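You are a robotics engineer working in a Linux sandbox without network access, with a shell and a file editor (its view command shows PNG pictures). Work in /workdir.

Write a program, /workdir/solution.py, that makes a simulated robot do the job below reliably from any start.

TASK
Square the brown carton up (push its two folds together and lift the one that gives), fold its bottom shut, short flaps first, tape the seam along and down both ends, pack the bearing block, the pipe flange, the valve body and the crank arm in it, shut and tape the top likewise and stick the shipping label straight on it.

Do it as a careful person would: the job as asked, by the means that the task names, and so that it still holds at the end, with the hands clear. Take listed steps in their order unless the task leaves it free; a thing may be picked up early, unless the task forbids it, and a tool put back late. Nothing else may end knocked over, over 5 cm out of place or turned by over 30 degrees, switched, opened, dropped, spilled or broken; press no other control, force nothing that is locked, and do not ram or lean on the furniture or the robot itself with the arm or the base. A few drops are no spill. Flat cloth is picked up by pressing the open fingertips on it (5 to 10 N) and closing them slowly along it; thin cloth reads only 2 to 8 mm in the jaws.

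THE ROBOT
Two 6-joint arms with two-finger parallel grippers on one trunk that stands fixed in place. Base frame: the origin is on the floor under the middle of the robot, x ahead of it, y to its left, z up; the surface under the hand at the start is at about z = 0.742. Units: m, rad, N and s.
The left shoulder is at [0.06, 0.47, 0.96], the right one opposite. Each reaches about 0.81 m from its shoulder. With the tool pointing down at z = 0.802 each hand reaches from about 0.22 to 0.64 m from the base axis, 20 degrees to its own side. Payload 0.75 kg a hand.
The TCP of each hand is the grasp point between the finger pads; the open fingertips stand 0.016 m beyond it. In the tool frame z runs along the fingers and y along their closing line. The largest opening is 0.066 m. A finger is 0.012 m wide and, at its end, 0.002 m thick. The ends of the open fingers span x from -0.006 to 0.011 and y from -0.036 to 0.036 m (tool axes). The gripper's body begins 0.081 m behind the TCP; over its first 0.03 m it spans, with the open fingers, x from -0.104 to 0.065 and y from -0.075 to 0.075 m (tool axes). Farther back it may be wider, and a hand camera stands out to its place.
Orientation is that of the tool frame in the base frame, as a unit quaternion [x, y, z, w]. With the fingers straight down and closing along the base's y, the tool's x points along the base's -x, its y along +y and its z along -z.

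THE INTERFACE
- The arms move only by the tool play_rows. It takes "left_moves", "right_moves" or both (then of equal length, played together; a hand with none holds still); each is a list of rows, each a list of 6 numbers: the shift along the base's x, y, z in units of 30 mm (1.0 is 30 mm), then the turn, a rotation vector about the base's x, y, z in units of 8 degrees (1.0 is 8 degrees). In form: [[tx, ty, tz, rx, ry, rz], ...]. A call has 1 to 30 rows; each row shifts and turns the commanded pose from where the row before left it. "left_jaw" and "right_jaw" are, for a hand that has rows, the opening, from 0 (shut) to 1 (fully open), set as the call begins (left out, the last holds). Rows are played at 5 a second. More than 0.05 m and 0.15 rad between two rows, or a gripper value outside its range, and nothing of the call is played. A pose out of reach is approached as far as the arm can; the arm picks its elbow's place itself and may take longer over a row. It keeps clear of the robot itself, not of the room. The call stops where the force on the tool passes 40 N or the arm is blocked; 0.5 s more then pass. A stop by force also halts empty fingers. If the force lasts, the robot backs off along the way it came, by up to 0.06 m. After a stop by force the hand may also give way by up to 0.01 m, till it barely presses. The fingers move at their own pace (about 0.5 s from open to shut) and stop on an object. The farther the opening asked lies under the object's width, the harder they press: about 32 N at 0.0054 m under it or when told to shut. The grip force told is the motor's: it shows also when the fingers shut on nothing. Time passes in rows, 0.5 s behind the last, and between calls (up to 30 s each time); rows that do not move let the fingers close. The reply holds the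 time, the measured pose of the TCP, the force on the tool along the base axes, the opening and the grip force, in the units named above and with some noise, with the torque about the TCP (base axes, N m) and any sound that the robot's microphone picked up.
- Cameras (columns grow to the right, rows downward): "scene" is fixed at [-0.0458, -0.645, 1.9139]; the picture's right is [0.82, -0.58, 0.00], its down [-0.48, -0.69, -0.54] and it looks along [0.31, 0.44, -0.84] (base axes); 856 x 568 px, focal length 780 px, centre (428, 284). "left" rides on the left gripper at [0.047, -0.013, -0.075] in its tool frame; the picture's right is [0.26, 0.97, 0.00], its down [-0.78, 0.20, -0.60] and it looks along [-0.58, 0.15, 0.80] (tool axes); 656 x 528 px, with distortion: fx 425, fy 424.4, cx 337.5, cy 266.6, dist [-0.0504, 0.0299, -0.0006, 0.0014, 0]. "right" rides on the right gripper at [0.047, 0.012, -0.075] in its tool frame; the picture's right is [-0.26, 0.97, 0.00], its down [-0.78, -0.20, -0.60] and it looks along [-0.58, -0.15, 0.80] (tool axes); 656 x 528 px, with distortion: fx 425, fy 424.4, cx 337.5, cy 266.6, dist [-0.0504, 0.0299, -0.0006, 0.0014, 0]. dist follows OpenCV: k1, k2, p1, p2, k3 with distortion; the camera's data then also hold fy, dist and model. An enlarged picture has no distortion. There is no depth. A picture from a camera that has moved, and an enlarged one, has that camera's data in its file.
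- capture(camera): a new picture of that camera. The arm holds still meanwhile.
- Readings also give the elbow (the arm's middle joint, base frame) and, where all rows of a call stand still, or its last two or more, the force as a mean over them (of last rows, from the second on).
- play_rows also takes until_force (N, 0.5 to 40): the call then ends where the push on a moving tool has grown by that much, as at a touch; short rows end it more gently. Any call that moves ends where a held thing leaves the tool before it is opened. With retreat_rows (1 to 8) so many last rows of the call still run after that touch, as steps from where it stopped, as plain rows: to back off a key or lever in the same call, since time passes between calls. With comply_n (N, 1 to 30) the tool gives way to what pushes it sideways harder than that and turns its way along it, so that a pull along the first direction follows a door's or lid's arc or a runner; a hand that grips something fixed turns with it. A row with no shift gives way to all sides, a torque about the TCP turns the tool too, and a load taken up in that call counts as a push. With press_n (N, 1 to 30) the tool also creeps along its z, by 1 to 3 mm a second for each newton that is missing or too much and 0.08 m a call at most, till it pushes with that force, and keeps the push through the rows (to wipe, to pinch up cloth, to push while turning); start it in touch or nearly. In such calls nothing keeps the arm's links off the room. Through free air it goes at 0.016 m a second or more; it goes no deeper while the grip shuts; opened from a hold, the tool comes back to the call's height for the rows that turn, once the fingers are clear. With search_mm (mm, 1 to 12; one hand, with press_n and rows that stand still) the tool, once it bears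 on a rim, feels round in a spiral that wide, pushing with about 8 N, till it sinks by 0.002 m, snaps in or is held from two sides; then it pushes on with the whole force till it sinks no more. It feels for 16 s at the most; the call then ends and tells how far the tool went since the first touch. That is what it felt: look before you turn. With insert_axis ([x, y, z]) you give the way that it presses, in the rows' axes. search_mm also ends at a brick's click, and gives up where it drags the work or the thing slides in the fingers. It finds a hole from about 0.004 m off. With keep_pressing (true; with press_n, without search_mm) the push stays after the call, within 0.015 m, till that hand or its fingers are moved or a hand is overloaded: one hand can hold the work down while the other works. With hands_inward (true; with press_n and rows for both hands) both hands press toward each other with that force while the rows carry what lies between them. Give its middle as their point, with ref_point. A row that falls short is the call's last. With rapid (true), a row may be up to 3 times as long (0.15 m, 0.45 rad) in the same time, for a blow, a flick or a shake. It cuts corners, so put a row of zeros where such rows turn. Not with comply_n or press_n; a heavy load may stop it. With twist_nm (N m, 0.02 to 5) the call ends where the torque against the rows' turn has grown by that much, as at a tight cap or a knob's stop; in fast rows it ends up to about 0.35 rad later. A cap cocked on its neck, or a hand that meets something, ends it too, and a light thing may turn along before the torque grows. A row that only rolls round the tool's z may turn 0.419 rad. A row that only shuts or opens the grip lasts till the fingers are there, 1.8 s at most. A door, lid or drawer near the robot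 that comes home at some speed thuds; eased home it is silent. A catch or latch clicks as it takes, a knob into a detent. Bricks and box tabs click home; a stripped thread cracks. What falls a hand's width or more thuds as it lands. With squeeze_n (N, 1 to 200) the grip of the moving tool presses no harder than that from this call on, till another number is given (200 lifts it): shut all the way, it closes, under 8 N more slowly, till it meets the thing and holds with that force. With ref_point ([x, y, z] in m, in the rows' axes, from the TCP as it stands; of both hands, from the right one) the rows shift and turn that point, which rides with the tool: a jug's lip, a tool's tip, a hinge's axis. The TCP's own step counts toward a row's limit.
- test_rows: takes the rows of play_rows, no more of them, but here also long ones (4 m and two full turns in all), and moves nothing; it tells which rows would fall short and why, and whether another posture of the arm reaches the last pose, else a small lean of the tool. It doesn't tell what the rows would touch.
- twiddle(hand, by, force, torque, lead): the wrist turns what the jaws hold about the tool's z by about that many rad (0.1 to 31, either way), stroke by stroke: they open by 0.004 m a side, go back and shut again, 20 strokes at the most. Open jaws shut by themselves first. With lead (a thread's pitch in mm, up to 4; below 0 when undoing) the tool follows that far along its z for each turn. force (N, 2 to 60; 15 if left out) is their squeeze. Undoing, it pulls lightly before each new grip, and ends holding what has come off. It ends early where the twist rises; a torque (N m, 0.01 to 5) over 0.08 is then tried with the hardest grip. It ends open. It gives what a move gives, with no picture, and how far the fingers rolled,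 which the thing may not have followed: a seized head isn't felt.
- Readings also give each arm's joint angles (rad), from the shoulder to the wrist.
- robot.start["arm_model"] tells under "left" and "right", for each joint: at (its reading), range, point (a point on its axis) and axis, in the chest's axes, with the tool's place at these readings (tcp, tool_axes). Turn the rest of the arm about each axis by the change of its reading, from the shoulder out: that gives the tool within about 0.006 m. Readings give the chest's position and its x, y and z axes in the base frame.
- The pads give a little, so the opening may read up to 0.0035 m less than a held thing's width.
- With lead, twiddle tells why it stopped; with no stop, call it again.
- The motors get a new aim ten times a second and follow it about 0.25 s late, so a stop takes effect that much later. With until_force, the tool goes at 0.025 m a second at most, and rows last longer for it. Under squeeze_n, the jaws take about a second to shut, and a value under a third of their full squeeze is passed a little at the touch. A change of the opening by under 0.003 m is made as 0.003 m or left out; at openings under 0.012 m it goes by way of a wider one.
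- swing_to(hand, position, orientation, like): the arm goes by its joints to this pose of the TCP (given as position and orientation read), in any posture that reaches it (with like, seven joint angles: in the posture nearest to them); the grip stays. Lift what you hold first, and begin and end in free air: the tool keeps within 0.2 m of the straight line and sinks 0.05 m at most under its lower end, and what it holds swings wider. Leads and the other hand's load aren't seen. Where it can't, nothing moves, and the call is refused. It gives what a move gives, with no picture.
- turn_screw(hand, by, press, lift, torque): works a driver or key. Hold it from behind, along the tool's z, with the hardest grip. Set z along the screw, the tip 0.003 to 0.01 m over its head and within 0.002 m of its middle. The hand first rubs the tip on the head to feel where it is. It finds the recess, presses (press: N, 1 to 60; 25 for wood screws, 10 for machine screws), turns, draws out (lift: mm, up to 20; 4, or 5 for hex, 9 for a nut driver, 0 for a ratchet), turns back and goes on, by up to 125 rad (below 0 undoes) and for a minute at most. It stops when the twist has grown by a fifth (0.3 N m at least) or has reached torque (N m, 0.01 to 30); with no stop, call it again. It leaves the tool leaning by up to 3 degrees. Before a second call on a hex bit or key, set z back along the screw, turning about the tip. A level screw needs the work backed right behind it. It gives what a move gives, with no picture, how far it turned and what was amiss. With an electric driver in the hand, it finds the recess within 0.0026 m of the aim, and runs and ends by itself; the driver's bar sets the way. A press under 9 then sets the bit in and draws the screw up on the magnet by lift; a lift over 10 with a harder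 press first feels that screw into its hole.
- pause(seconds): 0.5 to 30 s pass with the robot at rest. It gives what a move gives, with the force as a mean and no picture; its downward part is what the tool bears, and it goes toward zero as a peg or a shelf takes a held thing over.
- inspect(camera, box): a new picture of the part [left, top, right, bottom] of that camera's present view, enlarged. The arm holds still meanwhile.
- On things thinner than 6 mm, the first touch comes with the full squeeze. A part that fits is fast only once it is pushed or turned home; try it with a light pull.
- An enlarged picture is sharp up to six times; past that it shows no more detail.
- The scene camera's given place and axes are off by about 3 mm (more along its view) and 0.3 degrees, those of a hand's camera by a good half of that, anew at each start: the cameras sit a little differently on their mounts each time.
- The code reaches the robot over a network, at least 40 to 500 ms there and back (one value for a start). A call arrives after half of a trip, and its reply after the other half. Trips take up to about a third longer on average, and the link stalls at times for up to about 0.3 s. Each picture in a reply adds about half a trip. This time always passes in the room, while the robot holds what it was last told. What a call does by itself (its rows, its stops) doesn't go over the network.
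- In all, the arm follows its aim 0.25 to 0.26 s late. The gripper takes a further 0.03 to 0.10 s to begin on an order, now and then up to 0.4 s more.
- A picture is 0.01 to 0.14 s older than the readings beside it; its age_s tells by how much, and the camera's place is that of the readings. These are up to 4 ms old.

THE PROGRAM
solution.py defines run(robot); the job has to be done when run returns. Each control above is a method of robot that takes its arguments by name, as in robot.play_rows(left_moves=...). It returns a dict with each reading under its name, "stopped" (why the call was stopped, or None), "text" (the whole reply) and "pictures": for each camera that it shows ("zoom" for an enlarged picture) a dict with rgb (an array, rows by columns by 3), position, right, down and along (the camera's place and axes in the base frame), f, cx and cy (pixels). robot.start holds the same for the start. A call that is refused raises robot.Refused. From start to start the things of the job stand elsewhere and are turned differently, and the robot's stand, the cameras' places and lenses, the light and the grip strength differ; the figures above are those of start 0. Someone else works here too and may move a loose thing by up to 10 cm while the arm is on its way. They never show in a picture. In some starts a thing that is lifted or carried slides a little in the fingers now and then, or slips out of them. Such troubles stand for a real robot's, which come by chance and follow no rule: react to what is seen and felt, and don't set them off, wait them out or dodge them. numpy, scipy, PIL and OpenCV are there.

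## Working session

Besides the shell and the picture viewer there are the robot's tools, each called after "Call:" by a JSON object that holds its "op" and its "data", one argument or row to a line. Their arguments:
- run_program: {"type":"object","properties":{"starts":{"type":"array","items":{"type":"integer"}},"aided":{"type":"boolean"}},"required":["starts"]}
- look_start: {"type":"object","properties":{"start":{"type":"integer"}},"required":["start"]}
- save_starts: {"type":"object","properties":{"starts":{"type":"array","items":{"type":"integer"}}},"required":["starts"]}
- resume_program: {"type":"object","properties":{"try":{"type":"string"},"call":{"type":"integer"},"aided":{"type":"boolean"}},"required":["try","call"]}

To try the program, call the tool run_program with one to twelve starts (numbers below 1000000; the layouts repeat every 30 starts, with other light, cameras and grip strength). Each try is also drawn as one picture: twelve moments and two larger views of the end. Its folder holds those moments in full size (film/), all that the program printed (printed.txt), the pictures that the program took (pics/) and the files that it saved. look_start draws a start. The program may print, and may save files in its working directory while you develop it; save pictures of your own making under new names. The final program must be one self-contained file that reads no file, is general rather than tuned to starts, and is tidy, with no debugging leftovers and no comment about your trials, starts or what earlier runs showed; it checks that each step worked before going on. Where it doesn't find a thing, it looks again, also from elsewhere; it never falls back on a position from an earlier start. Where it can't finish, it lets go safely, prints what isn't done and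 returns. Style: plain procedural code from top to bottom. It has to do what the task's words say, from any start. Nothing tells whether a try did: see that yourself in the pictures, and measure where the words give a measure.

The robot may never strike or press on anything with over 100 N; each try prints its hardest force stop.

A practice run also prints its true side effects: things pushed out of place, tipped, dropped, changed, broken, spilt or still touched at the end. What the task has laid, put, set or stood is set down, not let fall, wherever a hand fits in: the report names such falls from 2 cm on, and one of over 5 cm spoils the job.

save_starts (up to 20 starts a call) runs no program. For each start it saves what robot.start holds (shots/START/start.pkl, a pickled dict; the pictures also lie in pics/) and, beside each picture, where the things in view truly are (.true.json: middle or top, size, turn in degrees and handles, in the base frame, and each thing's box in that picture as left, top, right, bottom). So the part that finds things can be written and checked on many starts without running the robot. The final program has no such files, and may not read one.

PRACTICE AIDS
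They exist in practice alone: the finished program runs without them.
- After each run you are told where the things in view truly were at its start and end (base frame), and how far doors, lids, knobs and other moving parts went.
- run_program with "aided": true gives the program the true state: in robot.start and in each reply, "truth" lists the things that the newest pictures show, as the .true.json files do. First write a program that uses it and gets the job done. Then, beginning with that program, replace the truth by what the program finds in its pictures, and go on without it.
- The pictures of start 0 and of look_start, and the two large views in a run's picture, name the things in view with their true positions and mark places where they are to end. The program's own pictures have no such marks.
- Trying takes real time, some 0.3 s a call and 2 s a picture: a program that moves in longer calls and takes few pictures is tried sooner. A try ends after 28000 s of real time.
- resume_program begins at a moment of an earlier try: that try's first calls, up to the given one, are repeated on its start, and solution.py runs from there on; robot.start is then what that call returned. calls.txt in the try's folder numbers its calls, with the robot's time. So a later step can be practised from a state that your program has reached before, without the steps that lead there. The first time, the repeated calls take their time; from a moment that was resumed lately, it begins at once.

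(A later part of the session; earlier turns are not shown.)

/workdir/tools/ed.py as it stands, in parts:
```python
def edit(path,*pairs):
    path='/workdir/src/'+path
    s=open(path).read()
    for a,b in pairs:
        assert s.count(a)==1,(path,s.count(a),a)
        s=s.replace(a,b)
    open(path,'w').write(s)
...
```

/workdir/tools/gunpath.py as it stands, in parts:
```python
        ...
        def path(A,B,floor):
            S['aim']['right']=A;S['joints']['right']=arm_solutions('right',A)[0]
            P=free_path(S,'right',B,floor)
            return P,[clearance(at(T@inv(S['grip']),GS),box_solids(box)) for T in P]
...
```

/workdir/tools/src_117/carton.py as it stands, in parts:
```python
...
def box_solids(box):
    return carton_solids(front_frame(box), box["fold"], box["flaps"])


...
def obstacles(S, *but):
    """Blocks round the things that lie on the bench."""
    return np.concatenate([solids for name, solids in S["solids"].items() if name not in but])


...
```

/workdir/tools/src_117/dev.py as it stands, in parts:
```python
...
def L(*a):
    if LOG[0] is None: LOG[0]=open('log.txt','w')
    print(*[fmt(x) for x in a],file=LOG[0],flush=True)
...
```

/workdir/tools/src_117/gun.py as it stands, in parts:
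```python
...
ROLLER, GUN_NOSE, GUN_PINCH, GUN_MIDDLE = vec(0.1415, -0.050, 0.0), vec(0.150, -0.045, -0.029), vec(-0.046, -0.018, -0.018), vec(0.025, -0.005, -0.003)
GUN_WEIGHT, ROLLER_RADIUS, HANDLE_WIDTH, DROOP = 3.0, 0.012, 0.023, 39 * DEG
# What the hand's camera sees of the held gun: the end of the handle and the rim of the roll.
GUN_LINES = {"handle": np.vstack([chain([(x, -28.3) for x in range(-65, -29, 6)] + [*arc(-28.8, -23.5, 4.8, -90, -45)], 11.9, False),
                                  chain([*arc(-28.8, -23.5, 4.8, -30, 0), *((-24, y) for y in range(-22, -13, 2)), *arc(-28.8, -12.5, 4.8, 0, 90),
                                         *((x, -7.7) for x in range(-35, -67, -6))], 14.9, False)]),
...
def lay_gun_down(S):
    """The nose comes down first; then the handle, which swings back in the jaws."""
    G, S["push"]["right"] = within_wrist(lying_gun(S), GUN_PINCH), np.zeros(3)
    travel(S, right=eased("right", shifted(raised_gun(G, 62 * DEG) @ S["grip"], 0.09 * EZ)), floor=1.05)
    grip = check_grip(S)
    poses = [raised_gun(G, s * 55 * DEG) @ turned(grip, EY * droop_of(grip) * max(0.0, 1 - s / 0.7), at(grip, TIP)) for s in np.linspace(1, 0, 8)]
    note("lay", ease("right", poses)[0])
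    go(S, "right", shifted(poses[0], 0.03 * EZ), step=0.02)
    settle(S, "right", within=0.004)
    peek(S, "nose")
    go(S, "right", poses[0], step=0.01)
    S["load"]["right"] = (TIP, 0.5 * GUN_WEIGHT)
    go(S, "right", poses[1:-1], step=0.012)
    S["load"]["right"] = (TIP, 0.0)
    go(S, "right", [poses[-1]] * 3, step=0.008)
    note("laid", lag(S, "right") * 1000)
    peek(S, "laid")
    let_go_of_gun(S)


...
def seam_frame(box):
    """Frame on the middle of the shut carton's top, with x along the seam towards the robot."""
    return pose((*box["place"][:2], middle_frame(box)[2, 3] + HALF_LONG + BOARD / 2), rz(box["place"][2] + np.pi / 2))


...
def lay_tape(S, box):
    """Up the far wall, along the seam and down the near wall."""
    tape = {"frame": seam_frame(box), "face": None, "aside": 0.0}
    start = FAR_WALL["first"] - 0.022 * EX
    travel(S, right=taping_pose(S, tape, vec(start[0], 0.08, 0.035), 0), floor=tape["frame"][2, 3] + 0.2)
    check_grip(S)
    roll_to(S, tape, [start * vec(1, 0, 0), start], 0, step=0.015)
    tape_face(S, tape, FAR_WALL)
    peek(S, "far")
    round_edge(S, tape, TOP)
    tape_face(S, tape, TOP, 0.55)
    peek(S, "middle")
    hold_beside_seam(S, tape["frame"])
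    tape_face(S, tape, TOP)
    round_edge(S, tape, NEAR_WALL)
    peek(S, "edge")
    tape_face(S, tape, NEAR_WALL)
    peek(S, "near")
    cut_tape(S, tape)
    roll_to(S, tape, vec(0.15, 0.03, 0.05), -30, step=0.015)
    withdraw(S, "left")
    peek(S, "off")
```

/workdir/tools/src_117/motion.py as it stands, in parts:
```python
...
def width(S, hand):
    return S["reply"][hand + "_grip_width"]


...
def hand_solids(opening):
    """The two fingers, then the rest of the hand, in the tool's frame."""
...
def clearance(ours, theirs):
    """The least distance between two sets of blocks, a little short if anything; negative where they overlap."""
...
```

```bash
cd /workdir; cat src/parts.py; sed -n 110,272p src/carton.py
```

```text
from flaps import *

# ---------------------------------------------------------------- packing

FLOOR_Z = MAT_Z + 2 * BOARD
# For each part: where the fingertips take it, its width there, the degrees between its pairs of faces (0 where it is round), and its quarter of the floor.
HOLDS = {"bearing block": (vec(0, -0.001, 0.011), 0.039, 90, vec(-1, -1)), "pipe flange": (vec(0, 0, 0.014), 0.029, 0, vec(1, 1)),
         "valve body": (vec(0, 0, 0.015), 0.036, 180, vec(-1, 1)), "crank arm": (vec(-0.0305, 0, 0.008), 0.029, 0, vec(1, -1))}


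def floor_frame(box):
    """Frame on the carton's floor: x along it, away from the robot, and z up."""
    return pose((*box["place"][:2], FLOOR_Z), rz(box["place"][2] - np.pi / 2))


def part_grip(name, twist, pitch):
    return tip_pose(HOLDS[name][0], rz(twist) @ ry(pitch) @ axes(-EZ, EY))


def packing_poses(name, box, x):
    """The tool in the part's frame and the part in the carton, for a twist and pitch of the grip and a place, turn and tilt."""
    twist, pitch, u, v, turn, *tilt = x
    placed = pose((u, v, 0), rot((*tilt, 0)) @ rz(turn))
    return part_grip(name, twist, pitch), floor_frame(box) @ shifted(placed, -EZ * at(placed, SHAPES[name]["solids"])[..., 2].min())


def round_about(S, name):
    return np.concatenate([obstacles(S, name), box_solids(S["box"]), ROBOT_BODY])


def taking_ratings(name, frame, others, twist, pitch):
    """How much room the hand has with this grip on the lying part, and how well the arm reaches it."""
    grip, size = part_grip(name, twist, pitch), HOLDS[name][1]
    return [room_for(frame @ grip, others, size + 0.015) / 0.006, room_for(grip, SHAPES[name]["solids"], size + 0.008) / 0.005 + 0.5,
            ease(SHAPES[name]["hand"], [frame @ grip])[0] / 0.5, (26 * DEG - abs(pitch)) / 0.1]


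def rated_grips(name, frame, others, degrees):
    return {(twist, pitch): min(taking_ratings(name, frame, others, twist, pitch))
            for twist in np.arange(0, 360, HOLDS[name][2] or degrees) * DEG for pitch in (0, -0.25, 0.25)}


def plan_packing(S, name, box):
    """The grip and the part's frame in the carton."""
    hand, (_, size, facets, quarter), solids, carton = SHAPES[name]["hand"], HOLDS[name], SHAPES[name]["solids"], box_solids(box)
    inside = np.concatenate([carton[np.ptp(carton[..., 2], axis=1) > 0.02]] + [S["solids"][other] for other in S["packed"]])
    frame, others = S["things"][name], round_about(S, name)

    def in_quarter(x):
        corners = at(inv(floor_frame(box)) @ packing_poses(name, box, x)[1], solids).reshape(-1, 3)[:, :2] * quarter
        return [*(corners.min(0) + 0.003) / 0.006, *(vec(LENGTH, WIDTH) / 2 - corners.max(0)) / 0.008, (16 * DEG - np.hypot(*x[5:])) / 0.07]

    def placing(x):
        grip, placed = packing_poses(name, box, x)
        return [ease(hand, [placed @ grip, shifted(placed @ grip, 0.11 * EZ)])[0] / 0.45,
                room_for(placed @ grip, inside, size + 0.008) / 0.007, clearance(at(placed, solids), inside) / 0.007]

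    scores = rated_grips(name, frame, others, 30)
    starts = [vec(*grip, *(quarter * (0.046, 0.031)), turn, 0.15 * quarter[1], 0) for turn in (0, np.pi)
              for grip, score in scores.items() if score >= min(0.0, max(scores.values()))]
    x = climb(starts, (0.15 * (facets == 0), 0.08, 0.004, 0.003, 0.08, 0.05, 0.05), in_quarter, lambda x: taking_ratings(name, frame, others, *x[:2]), placing)
    note("pack plan", name, x[:2] / DEG, x[2:4] * 1000, x[4:] / DEG, np.round(in_quarter(x), 1), np.round(taking_ratings(name, frame, others, *x[:2]), 1), np.round(placing(x), 1))
    return packing_poses(name, box, x)


def plan_sliding(S, name):
    """The tool with its shut fingertips on a part's bore, and the shift that takes the part to the freest place nearby."""
    hand, frame, others = SHAPES[name]["hand"], S["things"][name], round_about(S, name)
    solids, bore = S["solids"][name], at(frame, (*HOLDS[name][0][:2], SHAPES[name]["solids"][..., 2].max() - 0.002))
    poses = [tip_pose(bore, leaning(tilt * DEG, towards * DEG, (towards + back) * DEG)) for tilt in (0, 15, 28) for towards in range(0, 360, 30) for back in (0, 180)]
    T = best_of(poses, lambda T: ease(hand, [T])[0] / 0.5, lambda T: room_for(T, others) / 0.012)[0]
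    shifts = [length * rz(towards * DEG)[:, 0] for length in (0.035, 0.05, 0.07) for towards in range(0, 360, 20)]
    shift = best_of(shifts, lambda d: (solids[..., 0].min() + d[0] - S["mat"][0] + BENCH_EDGE) / 0.015, lambda d: ease(hand, [shifted(T, d)])[0] / 0.5,
                    lambda d: min(min(clearance(solids + s * d, others), room_for(shifted(T, s * d), others)) / 0.01 for s in (1, 0.5)),
                    lambda d: sorted(rated_grips(name, shifted(frame, d), others, 60).values())[-3] / 0.8)[0]
    note("slide", name, T[:3, 2], room_for(T, others), shift * 1000)
    return T, shift


def slide_part(S, name):
    hand, (T, shift) = SHAPES[name]["hand"], plan_sliding(S, name)
    travel(S, **{hand: shifted(T, -0.07 * T[:3, 2])}, floor=0.84, jaws={hand: 0.0})
    go(S, hand, shifted(T, -0.015 * T[:3, 2]), step=0.015)
    settle(S, hand)
    bear_along(S, {hand: [(shifted(T, s * shift), 3 * s * unit(shift) - 5 * EZ) for s in np.linspace(0, 1, 5)]}, most=2.5, step=0.005)
    peek(S, "slid")
    withdraw(S, hand)
    remember(S, name, shifted(S["things"][name], shift))


def take_part(S, name, grip):
    """Close the jaws on a part and lift it."""
    hand, size, T = SHAPES[name]["hand"], HOLDS[name][1], S["things"][name] @ grip
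    travel(S, **{hand: shifted(T, -0.07 * T[:3, 2])}, floor=0.84, jaws={hand: size + 0.015})
    go(S, hand, shifted(T, -0.035 * T[:3, 2]), step=0.015)
    settle(S, hand)
    frame = seen_below(S, name)
    if frame is None:
        raise Trouble("the %s has been moved" % name)
    T = frame @ grip
    go(S, hand, T, step=0.012)
    settle(S, hand, tries=2)
    set_jaw(S, hand, 0.0, 5)
    S["taken"][hand] = (T, size)
    if holds(S, hand, size):
        S["load"][hand] = (TIP, 1.5)
        go(S, hand, shifted(T, 0.05 * EZ), step=0.012)
    note("lifted", lag(S, hand) * 1000, width(S, hand))
    if not holds(S, hand, size):
        release(S, hand, size + 0.015)
        raise Trouble("the %s isn't in the jaws" % name)


def put_part(S, name, T):
    """Lower the held part into the carton till it stands, and let go."""
    hand, size = SHAPES[name]["hand"], HOLDS[name][1]
    above = eased(hand, shifted(T, 0.205 * EZ))
    travel(S, **{hand: above}, floor=0.97)
    settle(S, hand, within=0.004, tries=1)
    for height, step in ((0.11, 0.025), (0.045, 0.02), (0.010, 0.012)):
        go(S, hand, shifted(T, height * EZ), step=step)
        settle(S, hand, tries=2)
    feel(S, hand, -EZ, 0.02, step=0.003, behind=0.003)
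    note("set down", (tool(S, hand)[:3, 3] - T[:3, 3]) * 1000, lag(S, hand) * 1000, width(S, hand))
    release(S, hand, size + 0.008)
    go(S, hand, shifted(T, 0.03 * EZ), step=0.01)
    go(S, hand, [shifted(T, 0.11 * EZ), above])


def move_part(S, name):
    hand = SHAPES[name]["hand"]
    travel(S, **{other_hand(hand): parked(other_hand(hand))}, floor=0.98)
    for slides in range(3):
        find_thing(S, name, 0.24)
        grip, placed = plan_packing(S, name, S["box"])
        if room_for(S["things"][name] @ grip, round_about(S, name), HOLDS[name][1] + 0.015) > 0.001 * (1 - slides):
            break
        slide_part(S, name)
    else:
        raise Trouble("the fingers have no room round the %s" % name)
    take_part(S, name, grip)
    put_part(S, name, placed @ grip)


def seen_in_carton(S, name):
    """The frame of a part on the carton's floor, looked for from over the opening, or None."""
    hand, floor = SHAPES[name]["hand"], floor_frame(S["box"])
    target, bearing = at(floor, (*HOLDS[name][3] * (0.03, 0.02), 0.02)), bearing_of(floor[:3, 3] - shoulder(hand))
    poses = [viewing_pose(hand, target, 0.33, leaning(tilt * DEG, bearing + towards * DEG, bearing + (90 + swing) * DEG))
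             for tilt in (0, 10, 20, 30) for towards in range(0, 360, 45) for swing in (0, -30, 30, -60, 60)]
    for place in (vec(0, 0), HOLDS[name][3] * (0.04, 0.02), HOLDS[name][3] * (-0.04, -0.02)):
        T = best_of(poses, lambda T: 1.3 - np.linalg.norm(at(inv(floor) @ T, HAND_CAMERA)[:2] - place) / 0.08, lambda T: ease(hand, [T])[0] / 0.3)[0]
        travel(S, **{hand: T, other_hand(hand): parked(other_hand(hand))}, floor=0.96, jaws={hand: JAW})
        rest(S)
        note("over", at(inv(floor) @ T, HAND_CAMERA))
        frame = spot(S, look(S, hand), name, floor[:3, 3], 0.12, FLOOR_Z)
        if frame is not None:
            return frame
    return None


def pack(S, name):
    for _ in range(4):
        attempt(S, move_part, name)
        find_carton(S, S["box"], loose=UPPER_FLAPS)
        frame = seen_in_carton(S, name)
        if frame is not None:
            note("packed", name, at(inv(floor_frame(S["box"])), frame[:3, 3]) * 1000)
            remember(S, name, frame)
            S["packed"].append(name)
            return
    raise Trouble("the %s isn't in the carton" % name)
             for tilt, back, up in ((18, 0.115, 0.10), (18, 0.115, 0), (12, 0.03, 0), (0, 0, 0), (0, 0, 0.05))]
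    for s in np.linspace(0, 1, 9)[1:]:
        drop = (2 * HALF_LONG + FLAP) * np.sin(s * np.pi / 2) + (WIDTH + BOARD) * np.cos(s * np.pi / 2)
        p = first[:3, 3] + s * (last[:3, 3] - first[:3, 3])
        poses.append(pose((p[0], p[1], MAT_Z + drop + 0.05), rz(s * s * yaw) @ rot(s * pitch) @ first[:3, :3]))
    return poses + [last, shifted(last, 0.11 * EZ)]


def plan_standing(box, goal):
    """The hand that takes the carton best, and its way."""
    ways = [(hand, standing_poses(box, goal | {"place": goal["place"] - (0, 0, back)}, along, rolled))
            for hand in HANDS for back in (0, np.pi) for along in (0, -0.05, 0.05) for rolled in (False, True)]
    return max(ways, key=lambda way: min(0.7, ease(*way)[0]))


def stand_on_end(S, box, goal):
    """Take the lying carton by its roof and stand it up with its near end on top."""
    hand, poses = plan_standing(box, goal)
    note("stand", hand, ease(hand, poses)[0])
    travel(S, **{hand: poses, other_hand(hand): parked(other_hand(hand))}, floor=0.96, jaws={hand: 0.05})
    go(S, hand, poses[1])
    settle(S, hand)
    go(S, hand, poses[2:4], step=0.015, turn=0.08)
    settle(S, hand, within=0.003)
    peek(S, "in")
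    set_jaw(S, hand, 0.0, 5)
    note("width", width(S, hand))
    S["taken"][hand] = (poses[3], BOARD)
    go(S, hand, poses[4], step=0.012)
    go(S, hand, poses[5:-2], step=0.02, turn=0.1)
    go(S, hand, shifted(poses[-2], 0.012 * EZ), step=0.012)
    settle(S, hand)
    feel(S, hand, -EZ, 0.024, behind=0.002)
    peek(S, "down")
    release(S, hand, 0.035)
    go(S, hand, shifted(S["aim"][hand], 0.115 * EZ), step=0.02)


# ---------------------------------------------------------------- turning the carton over between two hands

SIDE_GRIP = vec(0, 0.014, 0)


def bearing_of(v):
    return np.arctan2(v[1], v[0])


def flipping_frames(box, goal, sense):
    """Frames on the line between the hands, as the carton goes up, over and down, with the share of the turn."""
    start, end = middle_frame(box) @ pose(SIDE_GRIP), middle_frame(goal) @ pose(-SIDE_GRIP)
    corners = block((-LENGTH / 2, -HALF_LONG - BOARD, 0), (LENGTH / 2 + BOARD, HALF_LONG + FLAP, 0)) - SIDE_GRIP
    frames = []
    for s in np.linspace(0, 1, 15):
        R = rz(s * (goal["place"][2] - box["place"][2])) @ start[:3, :3] @ rz(sense * s * np.pi)
        p = start[:3, 3] + s * (end[:3, 3] - start[:3, 3])
        frames.append((pose((p[0], p[1], MAT_Z + 0.022 - (corners @ R[2]).min()), R), s))
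    return [(start, 0.0)] + frames + [(pose(end[:3, 3], frames[-1][0][:3, :3]), 1.0)]


def inward_of(hand, T):
    return -SIDE[hand] * T[:3, 2]


def side_poses(hand, frames, tilt, aside, closing, turning):
    """A hand's fingertips on its long wall all the way: two of them that turn with the carton, or both as one pivot."""
    poses = []
    for T, s in frames:
        inward = inward_of(hand, T)
        if turning:
            across = T[:3, :3] @ vec(np.cos(closing), np.sin(closing), 0)
            down = T[:3, :3] @ vec(-np.sin(closing), np.cos(closing), 0) * np.sign(np.cos(closing))
            roll = tilt * np.cos(s * np.pi) + aside
            R = axes(np.cos(roll) * inward + np.sin(roll) * down, across)
        else:
            R = leaning(np.pi / 2 - tilt, bearing_of(inward) + aside, bearing_of(inward) + aside + closing)
        poses.append(tip_pose(T[:3, 3] - inward * (WIDTH / 2 + BOARD + 0.005 * abs(R[:, 0] @ inward)), R))
    return poses


def obstacles(S, *but):
    """Blocks round the things that lie on the bench."""
    return np.concatenate([solids for name, solids in S["solids"].items() if name not in but])


def room_over_bench(S, T, opening=0.0):
    """How far the hand keeps from the bench and from the things on it."""
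    solids = at(T, hand_solids(opening))
    lowest = solids[2:, :, 2].min()
    return lowest - MAT_Z if lowest > 0.85 else min(lowest - MAT_Z, clearance(solids, obstacles(S)))


def plan_side(S, hand, frames, turning):
    def room(poses):
        worst = 1.0
        for k in (0, -1, -3, -5, 3):
            body, T, inward = at(poses[k], hand_solids(0.0)[2:].reshape(-1, 3)), frames[k][0], inward_of(hand, frames[k][0])
            off = (T[:3, 3] - body) @ inward - WIDTH / 2 - BOARD
            worst = min(worst, off.min() / 0.02, room_over_bench(S, shifted(poses[k], -0.01 * inward), JAW * turning) / 0.025)
        return worst

    def square_on(poses):
        return (0.29 - max(abs(T[:3, 0] @ inward_of(hand, F) + 0.03) for T, (F, _) in zip(poses, frames))) / 0.04

    turns = [(t, a, c) for c in (0, 180, 15, 195, -15, 165) for t, a in ((13, -2), (13, 2), (15, -2), (15, 2), (10, 0))] if turning else [
        (t, a, c) for a in (0, 20, -20, 35, -35) for t in (35, 45, 25) for c in (0, 180, 30, 210, -30, 150, 60, 240, -60, 120, 90, -90)]
    return best_of((side_poses(hand, frames, *vec(*turn) * DEG, turning) for turn in turns), square_on, lambda poses: ease(hand, poses[::2])[0] / 0.7, room)


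def plan_turn_over(S, box, goal):
    plans = []
    for sense in (1, -1):
        frames = flipping_frames(box, goal, sense)
        for turner in HANDS:
            sides = {hand: plan_side(S, hand, frames, hand == turner) for hand in HANDS}
            plans.append((min(side[1] for side in sides.values()), turner, frames, {hand: side[0] for hand, side in sides.items()}))
            note("turn over", sense, turner, [side[1] for side in sides.values()])
    return max(plans, key=lambda plan: plan[0])


def carry_between(S, frames, poses, turner=None, force=6.0):
    """Squeeze the carton between the hands and take it through the frames, as long as it stays between them."""
    def apart(k, out, up=0.0):
        return [shifted(poses[hand][k], up * EZ - out * inward_of(hand, frames[k][0])) for hand in HANDS]

    def squeeze(k, newton):
        S["push"] = {hand: newton * inward_of(hand, frames[k][0]) for hand in HANDS}

    def held():
        note("span", np.linalg.norm(tip(S, "left") - tip(S, "right")) - WIDTH - 2 * BOARD, lag(S, "left")[:3] * 1000, lag(S, "right")[:3] * 1000)
        return abs(np.linalg.norm(tip(S, "left") - tip(S, "right")) - WIDTH - 2 * BOARD) < 0.016

    travel(S, *apart(0, 0.045, 0.12), floor=0.96, jaws={hand: JAW * (hand == turner) for hand in HANDS})
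    move(S, *apart(0, 0.03, 0.01))
    move(S, *apart(0, 0.012), step=0.01)
    settle(S, *HANDS)
    move(S, *apart(0, 0.0), step=0.004)
    squeeze(0, force)
    follow(S, *([T] * 4 for T in apart(0, 0.0)))
    peek(S, "held")
    for k in range(1, len(frames)):
        if not held():
            break
        squeeze(k, force)
        move(S, *apart(k, 0.0, -0.004 * (turner is not None and k == len(frames) - 1)), step=0.008, turn=0.08)
    squeeze(k, 0.0)
    move(S, *(shifted(S["aim"][hand], -0.015 * inward_of(hand, frames[k][0]) + 0.008 * EZ) for hand in HANDS), step=0.005)
    peek(S, "down")
    move(S, *(shifted(S["aim"][hand], 0.13 * EZ - 0.04 * inward_of(hand, frames[k][0])) for hand in HANDS))


def turn_over(S, box, goal):
    _, turner, frames, poses = plan_turn_over(S, box, goal)
    carry_between(S, frames, poses, turner)


def shift_carton(S, box, goal):
    """Slide the standing carton to a better place between the two hands."""
    level = pose((0, -0.03 * (box["stance"] == "upright"), 0))
    first, last = middle_frame(box) @ level, middle_frame(goal) @ level
    frames = [(blend(first, last, s), s) for s in np.linspace(0, 1, 6)]
    sides = {hand: plan_side(S, hand, frames, False) for hand in HANDS}
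    note("shift", [side[1] for side in sides.values()])
    carry_between(S, frames, {hand: side[0] for hand, side in sides.items()})
```

```bash
cd /workdir; python3 - <<'EOF'
import sys; sys.path.insert(0,'tools')
from ed import *
edit('gun.py',
 ('GUN_WEIGHT, ROLLER_RADIUS, HANDLE_WIDTH, DROOP = 3.0, 0.012, 0.023, 39 * DEG\n','GUN_WEIGHT, ROLLER_RADIUS, HANDLE_WIDTH, DROOP = 3.0, 0.012, 0.023, 39 * DEG\n# How high the hand has to pass over the carton for the hanging gun to clear it.\nGUN_HEADROOM = 0.235\n'),
 ('0.09 * EZ)), floor=1.05)','0.09 * EZ)), floor=seam_frame(S["box"])[2, 3] + GUN_HEADROOM)'),
 ('floor=tape["frame"][2, 3] + 0.2)','floor=tape["frame"][2, 3] + GUN_HEADROOM)'))
EOF
cat > tools/moves.py <<'EOF'
import glob,re,sys,collections,numpy as np
R=collections.defaultdict(list)
for r in sorted(sum((glob.glob('runs/%s_*'%n) for n in sys.argv[1:]),[])):
    prev=None;stage='0'
    for l in open(r+'/log.txt'):
        if l.startswith('== saved'): stage=l.split()[2]
        m=re.match(r'(.*?) ?\[(-?[\d.]+), (-?[\d.]+), (-?[\d.]+)\] (-?[\d.]+) (\d+)',l)
        if not m or l.startswith(('spot','grip','lifted','set down')): continue
        tag=re.sub(r'bear (\d+).*',r'bear',m[1]);c=np.array([float(m[i]) for i in(2,3,4)]);y=float(m[5])
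        if prev: R[(prev[3],prev[0],stage,tag)].append((round(np.linalg.norm(c-prev[1])*1000),round(abs((y-prev[2]+180)%360-180)),r[5:]))
        prev=(tag,c,y,stage)
for k,v in R.items():
    d=np.array([x[:2] for x in v])
    if d[:,0].max()>7 or d[:,1].max()>3: print(k,len(v),'med',np.median(d,0),'top',sorted(v,reverse=True)[:3])
EOF
python3 tools/moves.py 115 117 | cut -c1-220
```

```text
('seen', 'bear', 'seen', 'bear') 108 med [3. 1.] top [(21, 7, '115_start105'), (21, 2, '115_start95'), (20, 2, '115_start95')]
('seen', 'dragged', 'seen', 'spun') 13 med [15.  3.] top [(17, 4, '117_start130'), (17, 4, '115_start97'), (16, 7, '115_start111')]
('seen', 'spun', 'seen', '38 [-125.357, 19.2366, 1.1564]') 1 med [2.37593e+05 8.50000e+01] top [(237593, 85, '115_start105')]
('seen', '38 [-125.357, 19.2366, 1.1564]', 'seen', '38') 1 med [2.37593e+05 8.50000e+01] top [(237593, 85, '115_start105')]
('seen', '38', 'seen', '84') 22 med [96.  2.] top [(100, 1, '117_start122'), (100, 0, '115_start105'), (98, 2, '117_start136')]
('seen', 'off', 'seen', '116') 22 med [0. 0.] top [(9, 0, '115_start110'), (4, 0, '117_start128'), (2, 1, '115_start111')]
('seen', '116', 'seen', '135') 22 med [2. 0.] top [(10, 3, '115_start111'), (4, 1, '117_start126'), (4, 1, '115_start114')]
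('seen', '135', 'seen', 'free') 22 med [4.5 1. ] top [(14, 5, '115_start111'), (9, 2, '117_start131'), (7, 2, '117_start126')]
('square', 'in', 'square', 'down') 22 med [151. 117.] top [(190, 124, '115_start105'), (179, 117, '117_start126'), (177, 131, '115_start110')]
('square', 'down', 'up', 'above') 22 med [2. 0.] top [(24, 1, '117_start136'), (13, 0, '117_start133'), (11, 0, '115_start115')]
('up', 'start', 'up', 'bear') 23 med [0. 0.] top [(9, 0, '115_start94'), (4, 1, '115_start115'), (1, 1, '117_start131')]
('up', 'bear', 'up', 'bear') 977 med [0. 0.] top [(13, 1, '117_start130'), (7, 0, '117_start128'), (6, 1, '115_start111')]
('short1', 'above', 'short1', 'start') 23 med [0. 0.] top [(9, 2, '115_start110'), (0, 0, '117_start138'), (0, 0, '117_start136')]
('short1', 'off', 'short1', 'nose') 22 med [0. 0.] top [(273, 74, '117_start122'), (0, 0, '117_start138'), (0, 0, '117_start136')]
('tape1', 'held', 'tape1', 'down') 22 med [ 76. 177.] top [(78, 175, '117_start120'), (78, 174, '117_start130'), (78, 173, '115_start111')]
('over', 'held', 'over', 'down') 21 med [38.  2.] top [(42, 1, '117_start126'), (41, 1, '117_start134'), (40, 4, '117_start128')]
('over', 'swung', 'over', 'free') 21 med [2. 0.] top [(16, 2, '117_start133'), (7, 0, '115_start107'), (6, 1, '115_start111')]
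('open', 'STOP', 'open', 'STOP') 3 med [34.  1.] top [(42, 1, '115_start105'), (34, 2, '115_start105'), (0, 0, '115_start105')]
('seen', 'spun', 'seen', '38 [-128.2707, -32.885, 2.5701]') 1 med [2.35968e+05 1.05000e+02] top [(235968, 105, '115_start107')]
('seen', '38 [-128.2707, -32.885, 2.5701]', 'seen', '38') 1 med [2.35968e+05 1.04000e+02] top [(235968, 104, '115_start107')]
('short2', 'bear', 'short2', 'bear') 446 med [0. 0.] top [(11, 2, '115_start97'), (11, 2, '115_start115'), (11, 1, '117_start130')]
('tape2', 'laid', 'label', 'end') 20 med [4.5 0. ] top [(16, 3, '115_start111'), (12, 1, '115_start115'), (11, 1, '117_start128')]
('seen', 'spun', 'seen', '38 [-127.9431, 28.0593, 2.3546]') 1 med [2.37396e+05 7.80000e+01] top [(237396, 78, '115_start110')]
('seen', '38 [-127.9431, 28.0593, 2.3546]', 'seen', '38') 1 med [2.37395e+05 7.80000e+01] top [(237395, 78, '115_start110')]
('seen', 'spun', 'seen', '38 [-128.7976, 26.3985, 0.6962]') 1 med [2.33653e+05 8.30000e+01] top [(233653, 83, '115_start111')]
('seen', '38 [-128.7976, 26.3985, 0.6962]', 'seen', '38') 1 med [2.33654e+05 8.40000e+01] top [(233654, 84, '115_start111')]
('seen', 'spun', 'seen', '38 [-130.283, 16.6546, -0.4822]') 1 med [2.33495e+05 8.80000e+01] top [(233495, 88, '115_start114')]
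('seen', '38 [-130.283, 16.6546, -0.4822]', 'seen', '38') 1 med [2.33496e+05 8.90000e+01] top [(233496, 89, '115_start114')]
('seen', 'spun', 'seen', '38 [-131.59, -32.1395, 1.6114]') 1 med [2.33348e+05 1.07000e+02] top [(233348, 107, '115_start115')]
('seen', '38 [-131.59, -32.1395, 1.6114]', 'seen', '38') 1 med [2.33347e+05 1.06000e+02] top [(233347, 106, '115_start115')]
('seen', 'spun', 'seen', '38 [-127.8025, 2.9338, 2.0715]') 1 med [2.38157e+05 9.00000e+01] top [(238157, 90, '115_start118')]
('seen', '38 [-127.8025, 2.9338, 2.0715]', 'seen', '38') 1 med [2.38156e+05 9.00000e+01] top [(238156, 90, '115_start118')]
('seen', 'spun', 'seen', '38 [-131.4927, 16.0671, -0.3222]') 1 med [2.35167e+05 8.50000e+01] top [(235167, 85, '115_start94')]
('seen', '38 [-131.4927, 16.0671, -0.3222]', 'seen', '38') 1 med [2.35167e+05 8.50000e+01] top [(235167, 85, '115_start94')]
('seen', 'spun', 'seen', '38 [-129.2651, -13.9801, 0.3028]') 1 med [2.38183e+05 9.80000e+01] top [(238183, 98, '115_start95')]
('seen', '38 [-129.2651, -13.9801, 0.3028]', 'seen', '38') 1 med [2.38181e+05 9.70000e+01] top [(238181, 97, '115_start95')]
('seen', 'spun', 'seen', '38 [-129.8684, 2.7058, -0.6444]') 1 med [2.34205e+05 9.00000e+01] top [(234205, 90, '117_start120')]
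('seen', '38 [-129.8684, 2.7058, -0.6444]', 'seen', '38') 1 med [2.34204e+05 9.00000e+01] top [(234204, 90, '117_start120')]
('seen', 'spun', 'seen', '38 [-126.1397, 14.153, 0.4671]') 1 med [2.39495e+05 8.60000e+01] top [(239495, 86, '117_start122')]
('seen', '38 [-126.1397, 14.153, 0.4671]', 'seen', '38') 1 med [2.39494e+05 8.60000e+01] top [(239494, 86, '117_start122')]
('seen', 'spun', 'seen', '38 [-127.7335, -3.0386, -0.0246]') 1 med [2.40101e+05 9.30000e+01] top [(240101, 93, '117_start126')]
('seen', '38 [-127.7335, -3.0386, -0.0246]', 'seen', '38') 1 med [2.40101e+05 9.30000e+01] top [(240101, 93, '117_start126')]
('seen', 'spun', 'seen', '38 [-131.8188, 24.3415, -0.712]') 1 med [2.31799e+05 8.20000e+01] top [(231799, 82, '117_start128')]
('seen', '38 [-131.8188, 24.3415, -0.712]', 'seen', '38') 1 med [2.31799e+05 8.30000e+01] top [(231799, 83, '117_start128')]
('seen', 'spun', 'seen', '38 [-129.6904, -9.6211, 0.9868]') 1 med [2.36331e+05 9.30000e+01] top [(236331, 93, '117_start129')]
('seen', '38 [-129.6904, -9.6211, 0.9868]', 'seen', '38') 1 med [2.3633e+05 9.3000e+01] top [(236330, 93, '117_start129')]
('seen', 'spun', 'seen', '38 [-129.9949, -3.8027, 1.7]') 1 med [2.32851e+05 9.40000e+01] top [(232851, 94, '117_start130')]
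('seen', '38 [-129.9949, -3.8027, 1.7]', 'seen', '38') 1 med [2.32851e+05 9.40000e+01] top [(232851, 94, '117_start130')]
('seen', 'spun', 'seen', '38 [-127.449, 15.4069, 0.362]') 1 med [2.3749e+05 8.9000e+01] top [(237490, 89, '117_start131')]
('seen', '38 [-127.449, 15.4069, 0.362]', 'seen', '38') 1 med [2.3749e+05 8.9000e+01] top [(237490, 89, '117_start131')]
('seen', 'spun', 'seen', '38 [-130.8044, 3.8431, 0.1702]') 1 med [2.33593e+05 9.00000e+01] top [(233593, 90, '117_start132')]
('seen', '38 [-130.8044, 3.8431, 0.1702]', 'seen', '38') 1 med [2.33593e+05 9.10000e+01] top [(233593, 91, '117_start132')]
('seen', 'spun', 'seen', '38 [-129.0275, 10.8354, 0.3163]') 1 med [2.35339e+05 8.60000e+01] top [(235339, 86, '117_start133')]
('seen', '38 [-129.0275, 10.8354, 0.3163]', 'seen', '38') 1 med [2.35338e+05 8.60000e+01] top [(235338, 86, '117_start133')]
('seen', 'spun', 'seen', '38 [-124.8122, -15.0463, 0.9818]') 1 med [2.41707e+05 9.60000e+01] top [(241707, 96, '117_start134')]
('seen', '38 [-124.8122, -15.0463, 0.9818]', 'seen', '38') 1 med [2.41706e+05 9.60000e+01] top [(241706, 96, '117_start134')]
('seen', 'spun', 'seen', '38 [-129.0578, -32.8411, 1.5762]') 1 med [2.36273e+05 1.03000e+02] top [(236273, 103, '117_start136')]
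('seen', '38 [-129.0578, -32.8411, 1.5762]', 'seen', '38') 1 med [2.36273e+05 1.03000e+02] top [(236273, 103, '117_start136')]
('seen', 'spun', 'seen', '38 [-129.481, -8.5861, -0.4113]') 1 med [2.36305e+05 9.30000e+01] top [(236305, 93, '117_start138')]
('seen', '38 [-129.481, -8.5861, -0.4113]', 'seen', '38') 1 med [2.36304e+05 9.20000e+01] top [(236304, 92, '117_start138')]
```

```bash
cd /workdir; cat >> src/dev.py <<'EOF'

def watch_travel():
    import main,inspect
    plain=motion.free_path
    GS=main.SHAPES['tape gun']['solids']+main.GUN_NOSE[2]*EZ
    def watched(S,hand,T,floor):
        P=plain(S,hand,T,floor)
        try:
            if 'box' in S and S['solids'] and len(P)>4:
                who=[f.function for f in inspect.stack(0)[2:5] if f.function not in('attempt','<lambda>')][0]
                gun=hand=='right' and S['grip'] is not None
                held=[n for n in main.PARTS if hand in S['taken'] and np.linalg.norm(S['things'][n][:2,3]-S['taken'][hand][0][:2,3])<.045]
                skip=held+['tape gun']*(S['grip'] is not None)+S['packed']
                for what,solids in(('carton',main.box_solids(S['box'])),('things',main.obstacles(S,*skip))):
                    cs=[]
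                    for X in [S['aim'][hand]]+P:
                        ours=at(X,hand_solids(width(S,hand)))
                        if gun: ours=np.concatenate([ours,at(X@inv(S['grip']),GS)])
                        for n in held: ours=np.concatenate([ours,at(X@inv(S['taken'][hand][0]),S['solids'][n])])
                        cs.append(clearance(ours,solids) if ours[...,2].min()<solids[...,2].max()+.03 else .05)
                    k=int(np.argmin(cs))
                    if cs[k]<.02 and cs[k]<min(cs[0],cs[-1])-.003: L('NEAR',who,hand,what,round(cs[k]*1000),'at',k,'of',len(P),'ends',round(cs[0]*1000),round(cs[-1]*1000))
        except Exception as e: L('watch failed',repr(e))
        return P
    motion.free_path=watched
EOF
cat tools/go.sh; cat tools/build.py; python3 tools/build.py; awk 'length>140{print FILENAME":"FNR": "length}' solution.py | wc -l
```

```text
#!/bin/bash
# usage: [P=1] go.sh [run tag] [last] : write the dev driver
cd /workdir
if [ -n "$2" ]; then A="first='$2',run='$1',"; grep "== saved $2 " runs/$1/log.txt; fi
[ -n "$3" ] && A="${A}last='$3',"
[ -n "$P" ] && A="${A}pics=True,"
cat > solution.py <<EOT
import sys; sys.path[:0]=['/workdir/src','/workdir/tools']
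from main import *
from dev import *
hook()
def run(robot):
    drive(robot,STEPS,$A)
EOT
python3 -c "import solution"
"""Join src/*.py into one file without the development hooks. usage: build.py [out]"""
import ast,re,sys,builtins
ORDER='geom vision motion survey carton things flaps parts gun seam label square main'.split()
HOOKS={'note','peek','show_fit','bear_note','odd_note','true_side','tape_pictures'}
def stripped(name):
    text=open(f'/workdir/src/{name}.py').read();lines=text.split('\n');drop=set()
    for n in ast.walk(ast.parse(text)):
        hook=isinstance(n,ast.Expr) and isinstance(n.value,ast.Call) and getattr(n.value.func,'id','') in HOOKS
        stub=isinstance(n,ast.FunctionDef) and n.name in HOOKS
        local=isinstance(n,ast.ImportFrom) and n.module in ORDER
        if hook or stub or local: drop|=set(range(n.lineno-1,n.end_lineno))
    return '\n'.join(l for k,l in enumerate(lines) if k not in drop and not l.endswith('# dev')).strip('\n')
head=open('/workdir/src/HEAD.txt').read()
text=re.sub(r'\n{4,}','\n\n\n',head+'\n\n\n'.join(stripped(n) for n in ORDER))+'\n'
tree=ast.parse(text)
used={n.id for n in ast.walk(tree) if isinstance(n,ast.Name) and isinstance(n.ctx,ast.Load)}
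top=[]
for n in tree.body:
    if isinstance(n,(ast.FunctionDef,ast.ClassDef)): top.append(n.name)
    elif isinstance(n,ast.Assign): top+=[t.id for x in n.targets for t in ast.walk(x) if isinstance(t,ast.Name)]
    elif isinstance(n,(ast.Import,ast.ImportFrom)): top+=[a.asname or a.name for a in n.names]
print('unused:',[t for t in top if t not in used and t!='run'],'twice:',sorted({t for t in top if top.count(t)>1}))
for f in tree.body:
    if isinstance(f,ast.FunctionDef):
        st={n.id for n in ast.walk(f) if isinstance(n,ast.Name) and isinstance(n.ctx,ast.Store)}|{n.arg for n in ast.walk(f) if isinstance(n,ast.arg)}|{n.name for n in ast.walk(f) if isinstance(n,(ast.FunctionDef,ast.ExceptHandler)) and n is not f and n.name}
        ld={n.id for n in ast.walk(f) if isinstance(n,ast.Name) and isinstance(n.ctx,ast.Load)}
        if st-ld-{'_'}: print('  idle in',f.name,sorted(st-ld-{'_'}))
        un=ld-st-set(top)-set(dir(builtins))
        if un: print('  UNDEFINED in',f.name,un)
        sh=(st&set(top))
        if sh: print('  shadows in',f.name,sorted(sh))
out=sys.argv[1] if len(sys.argv)>1 else '/workdir/solution.py'
open(out,'w').write(text);print(text.count('\n'),'lines, longest',max(map(len,text.split('\n'))))
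unused: [] twice: []
2685 lines, longest 184
57
```

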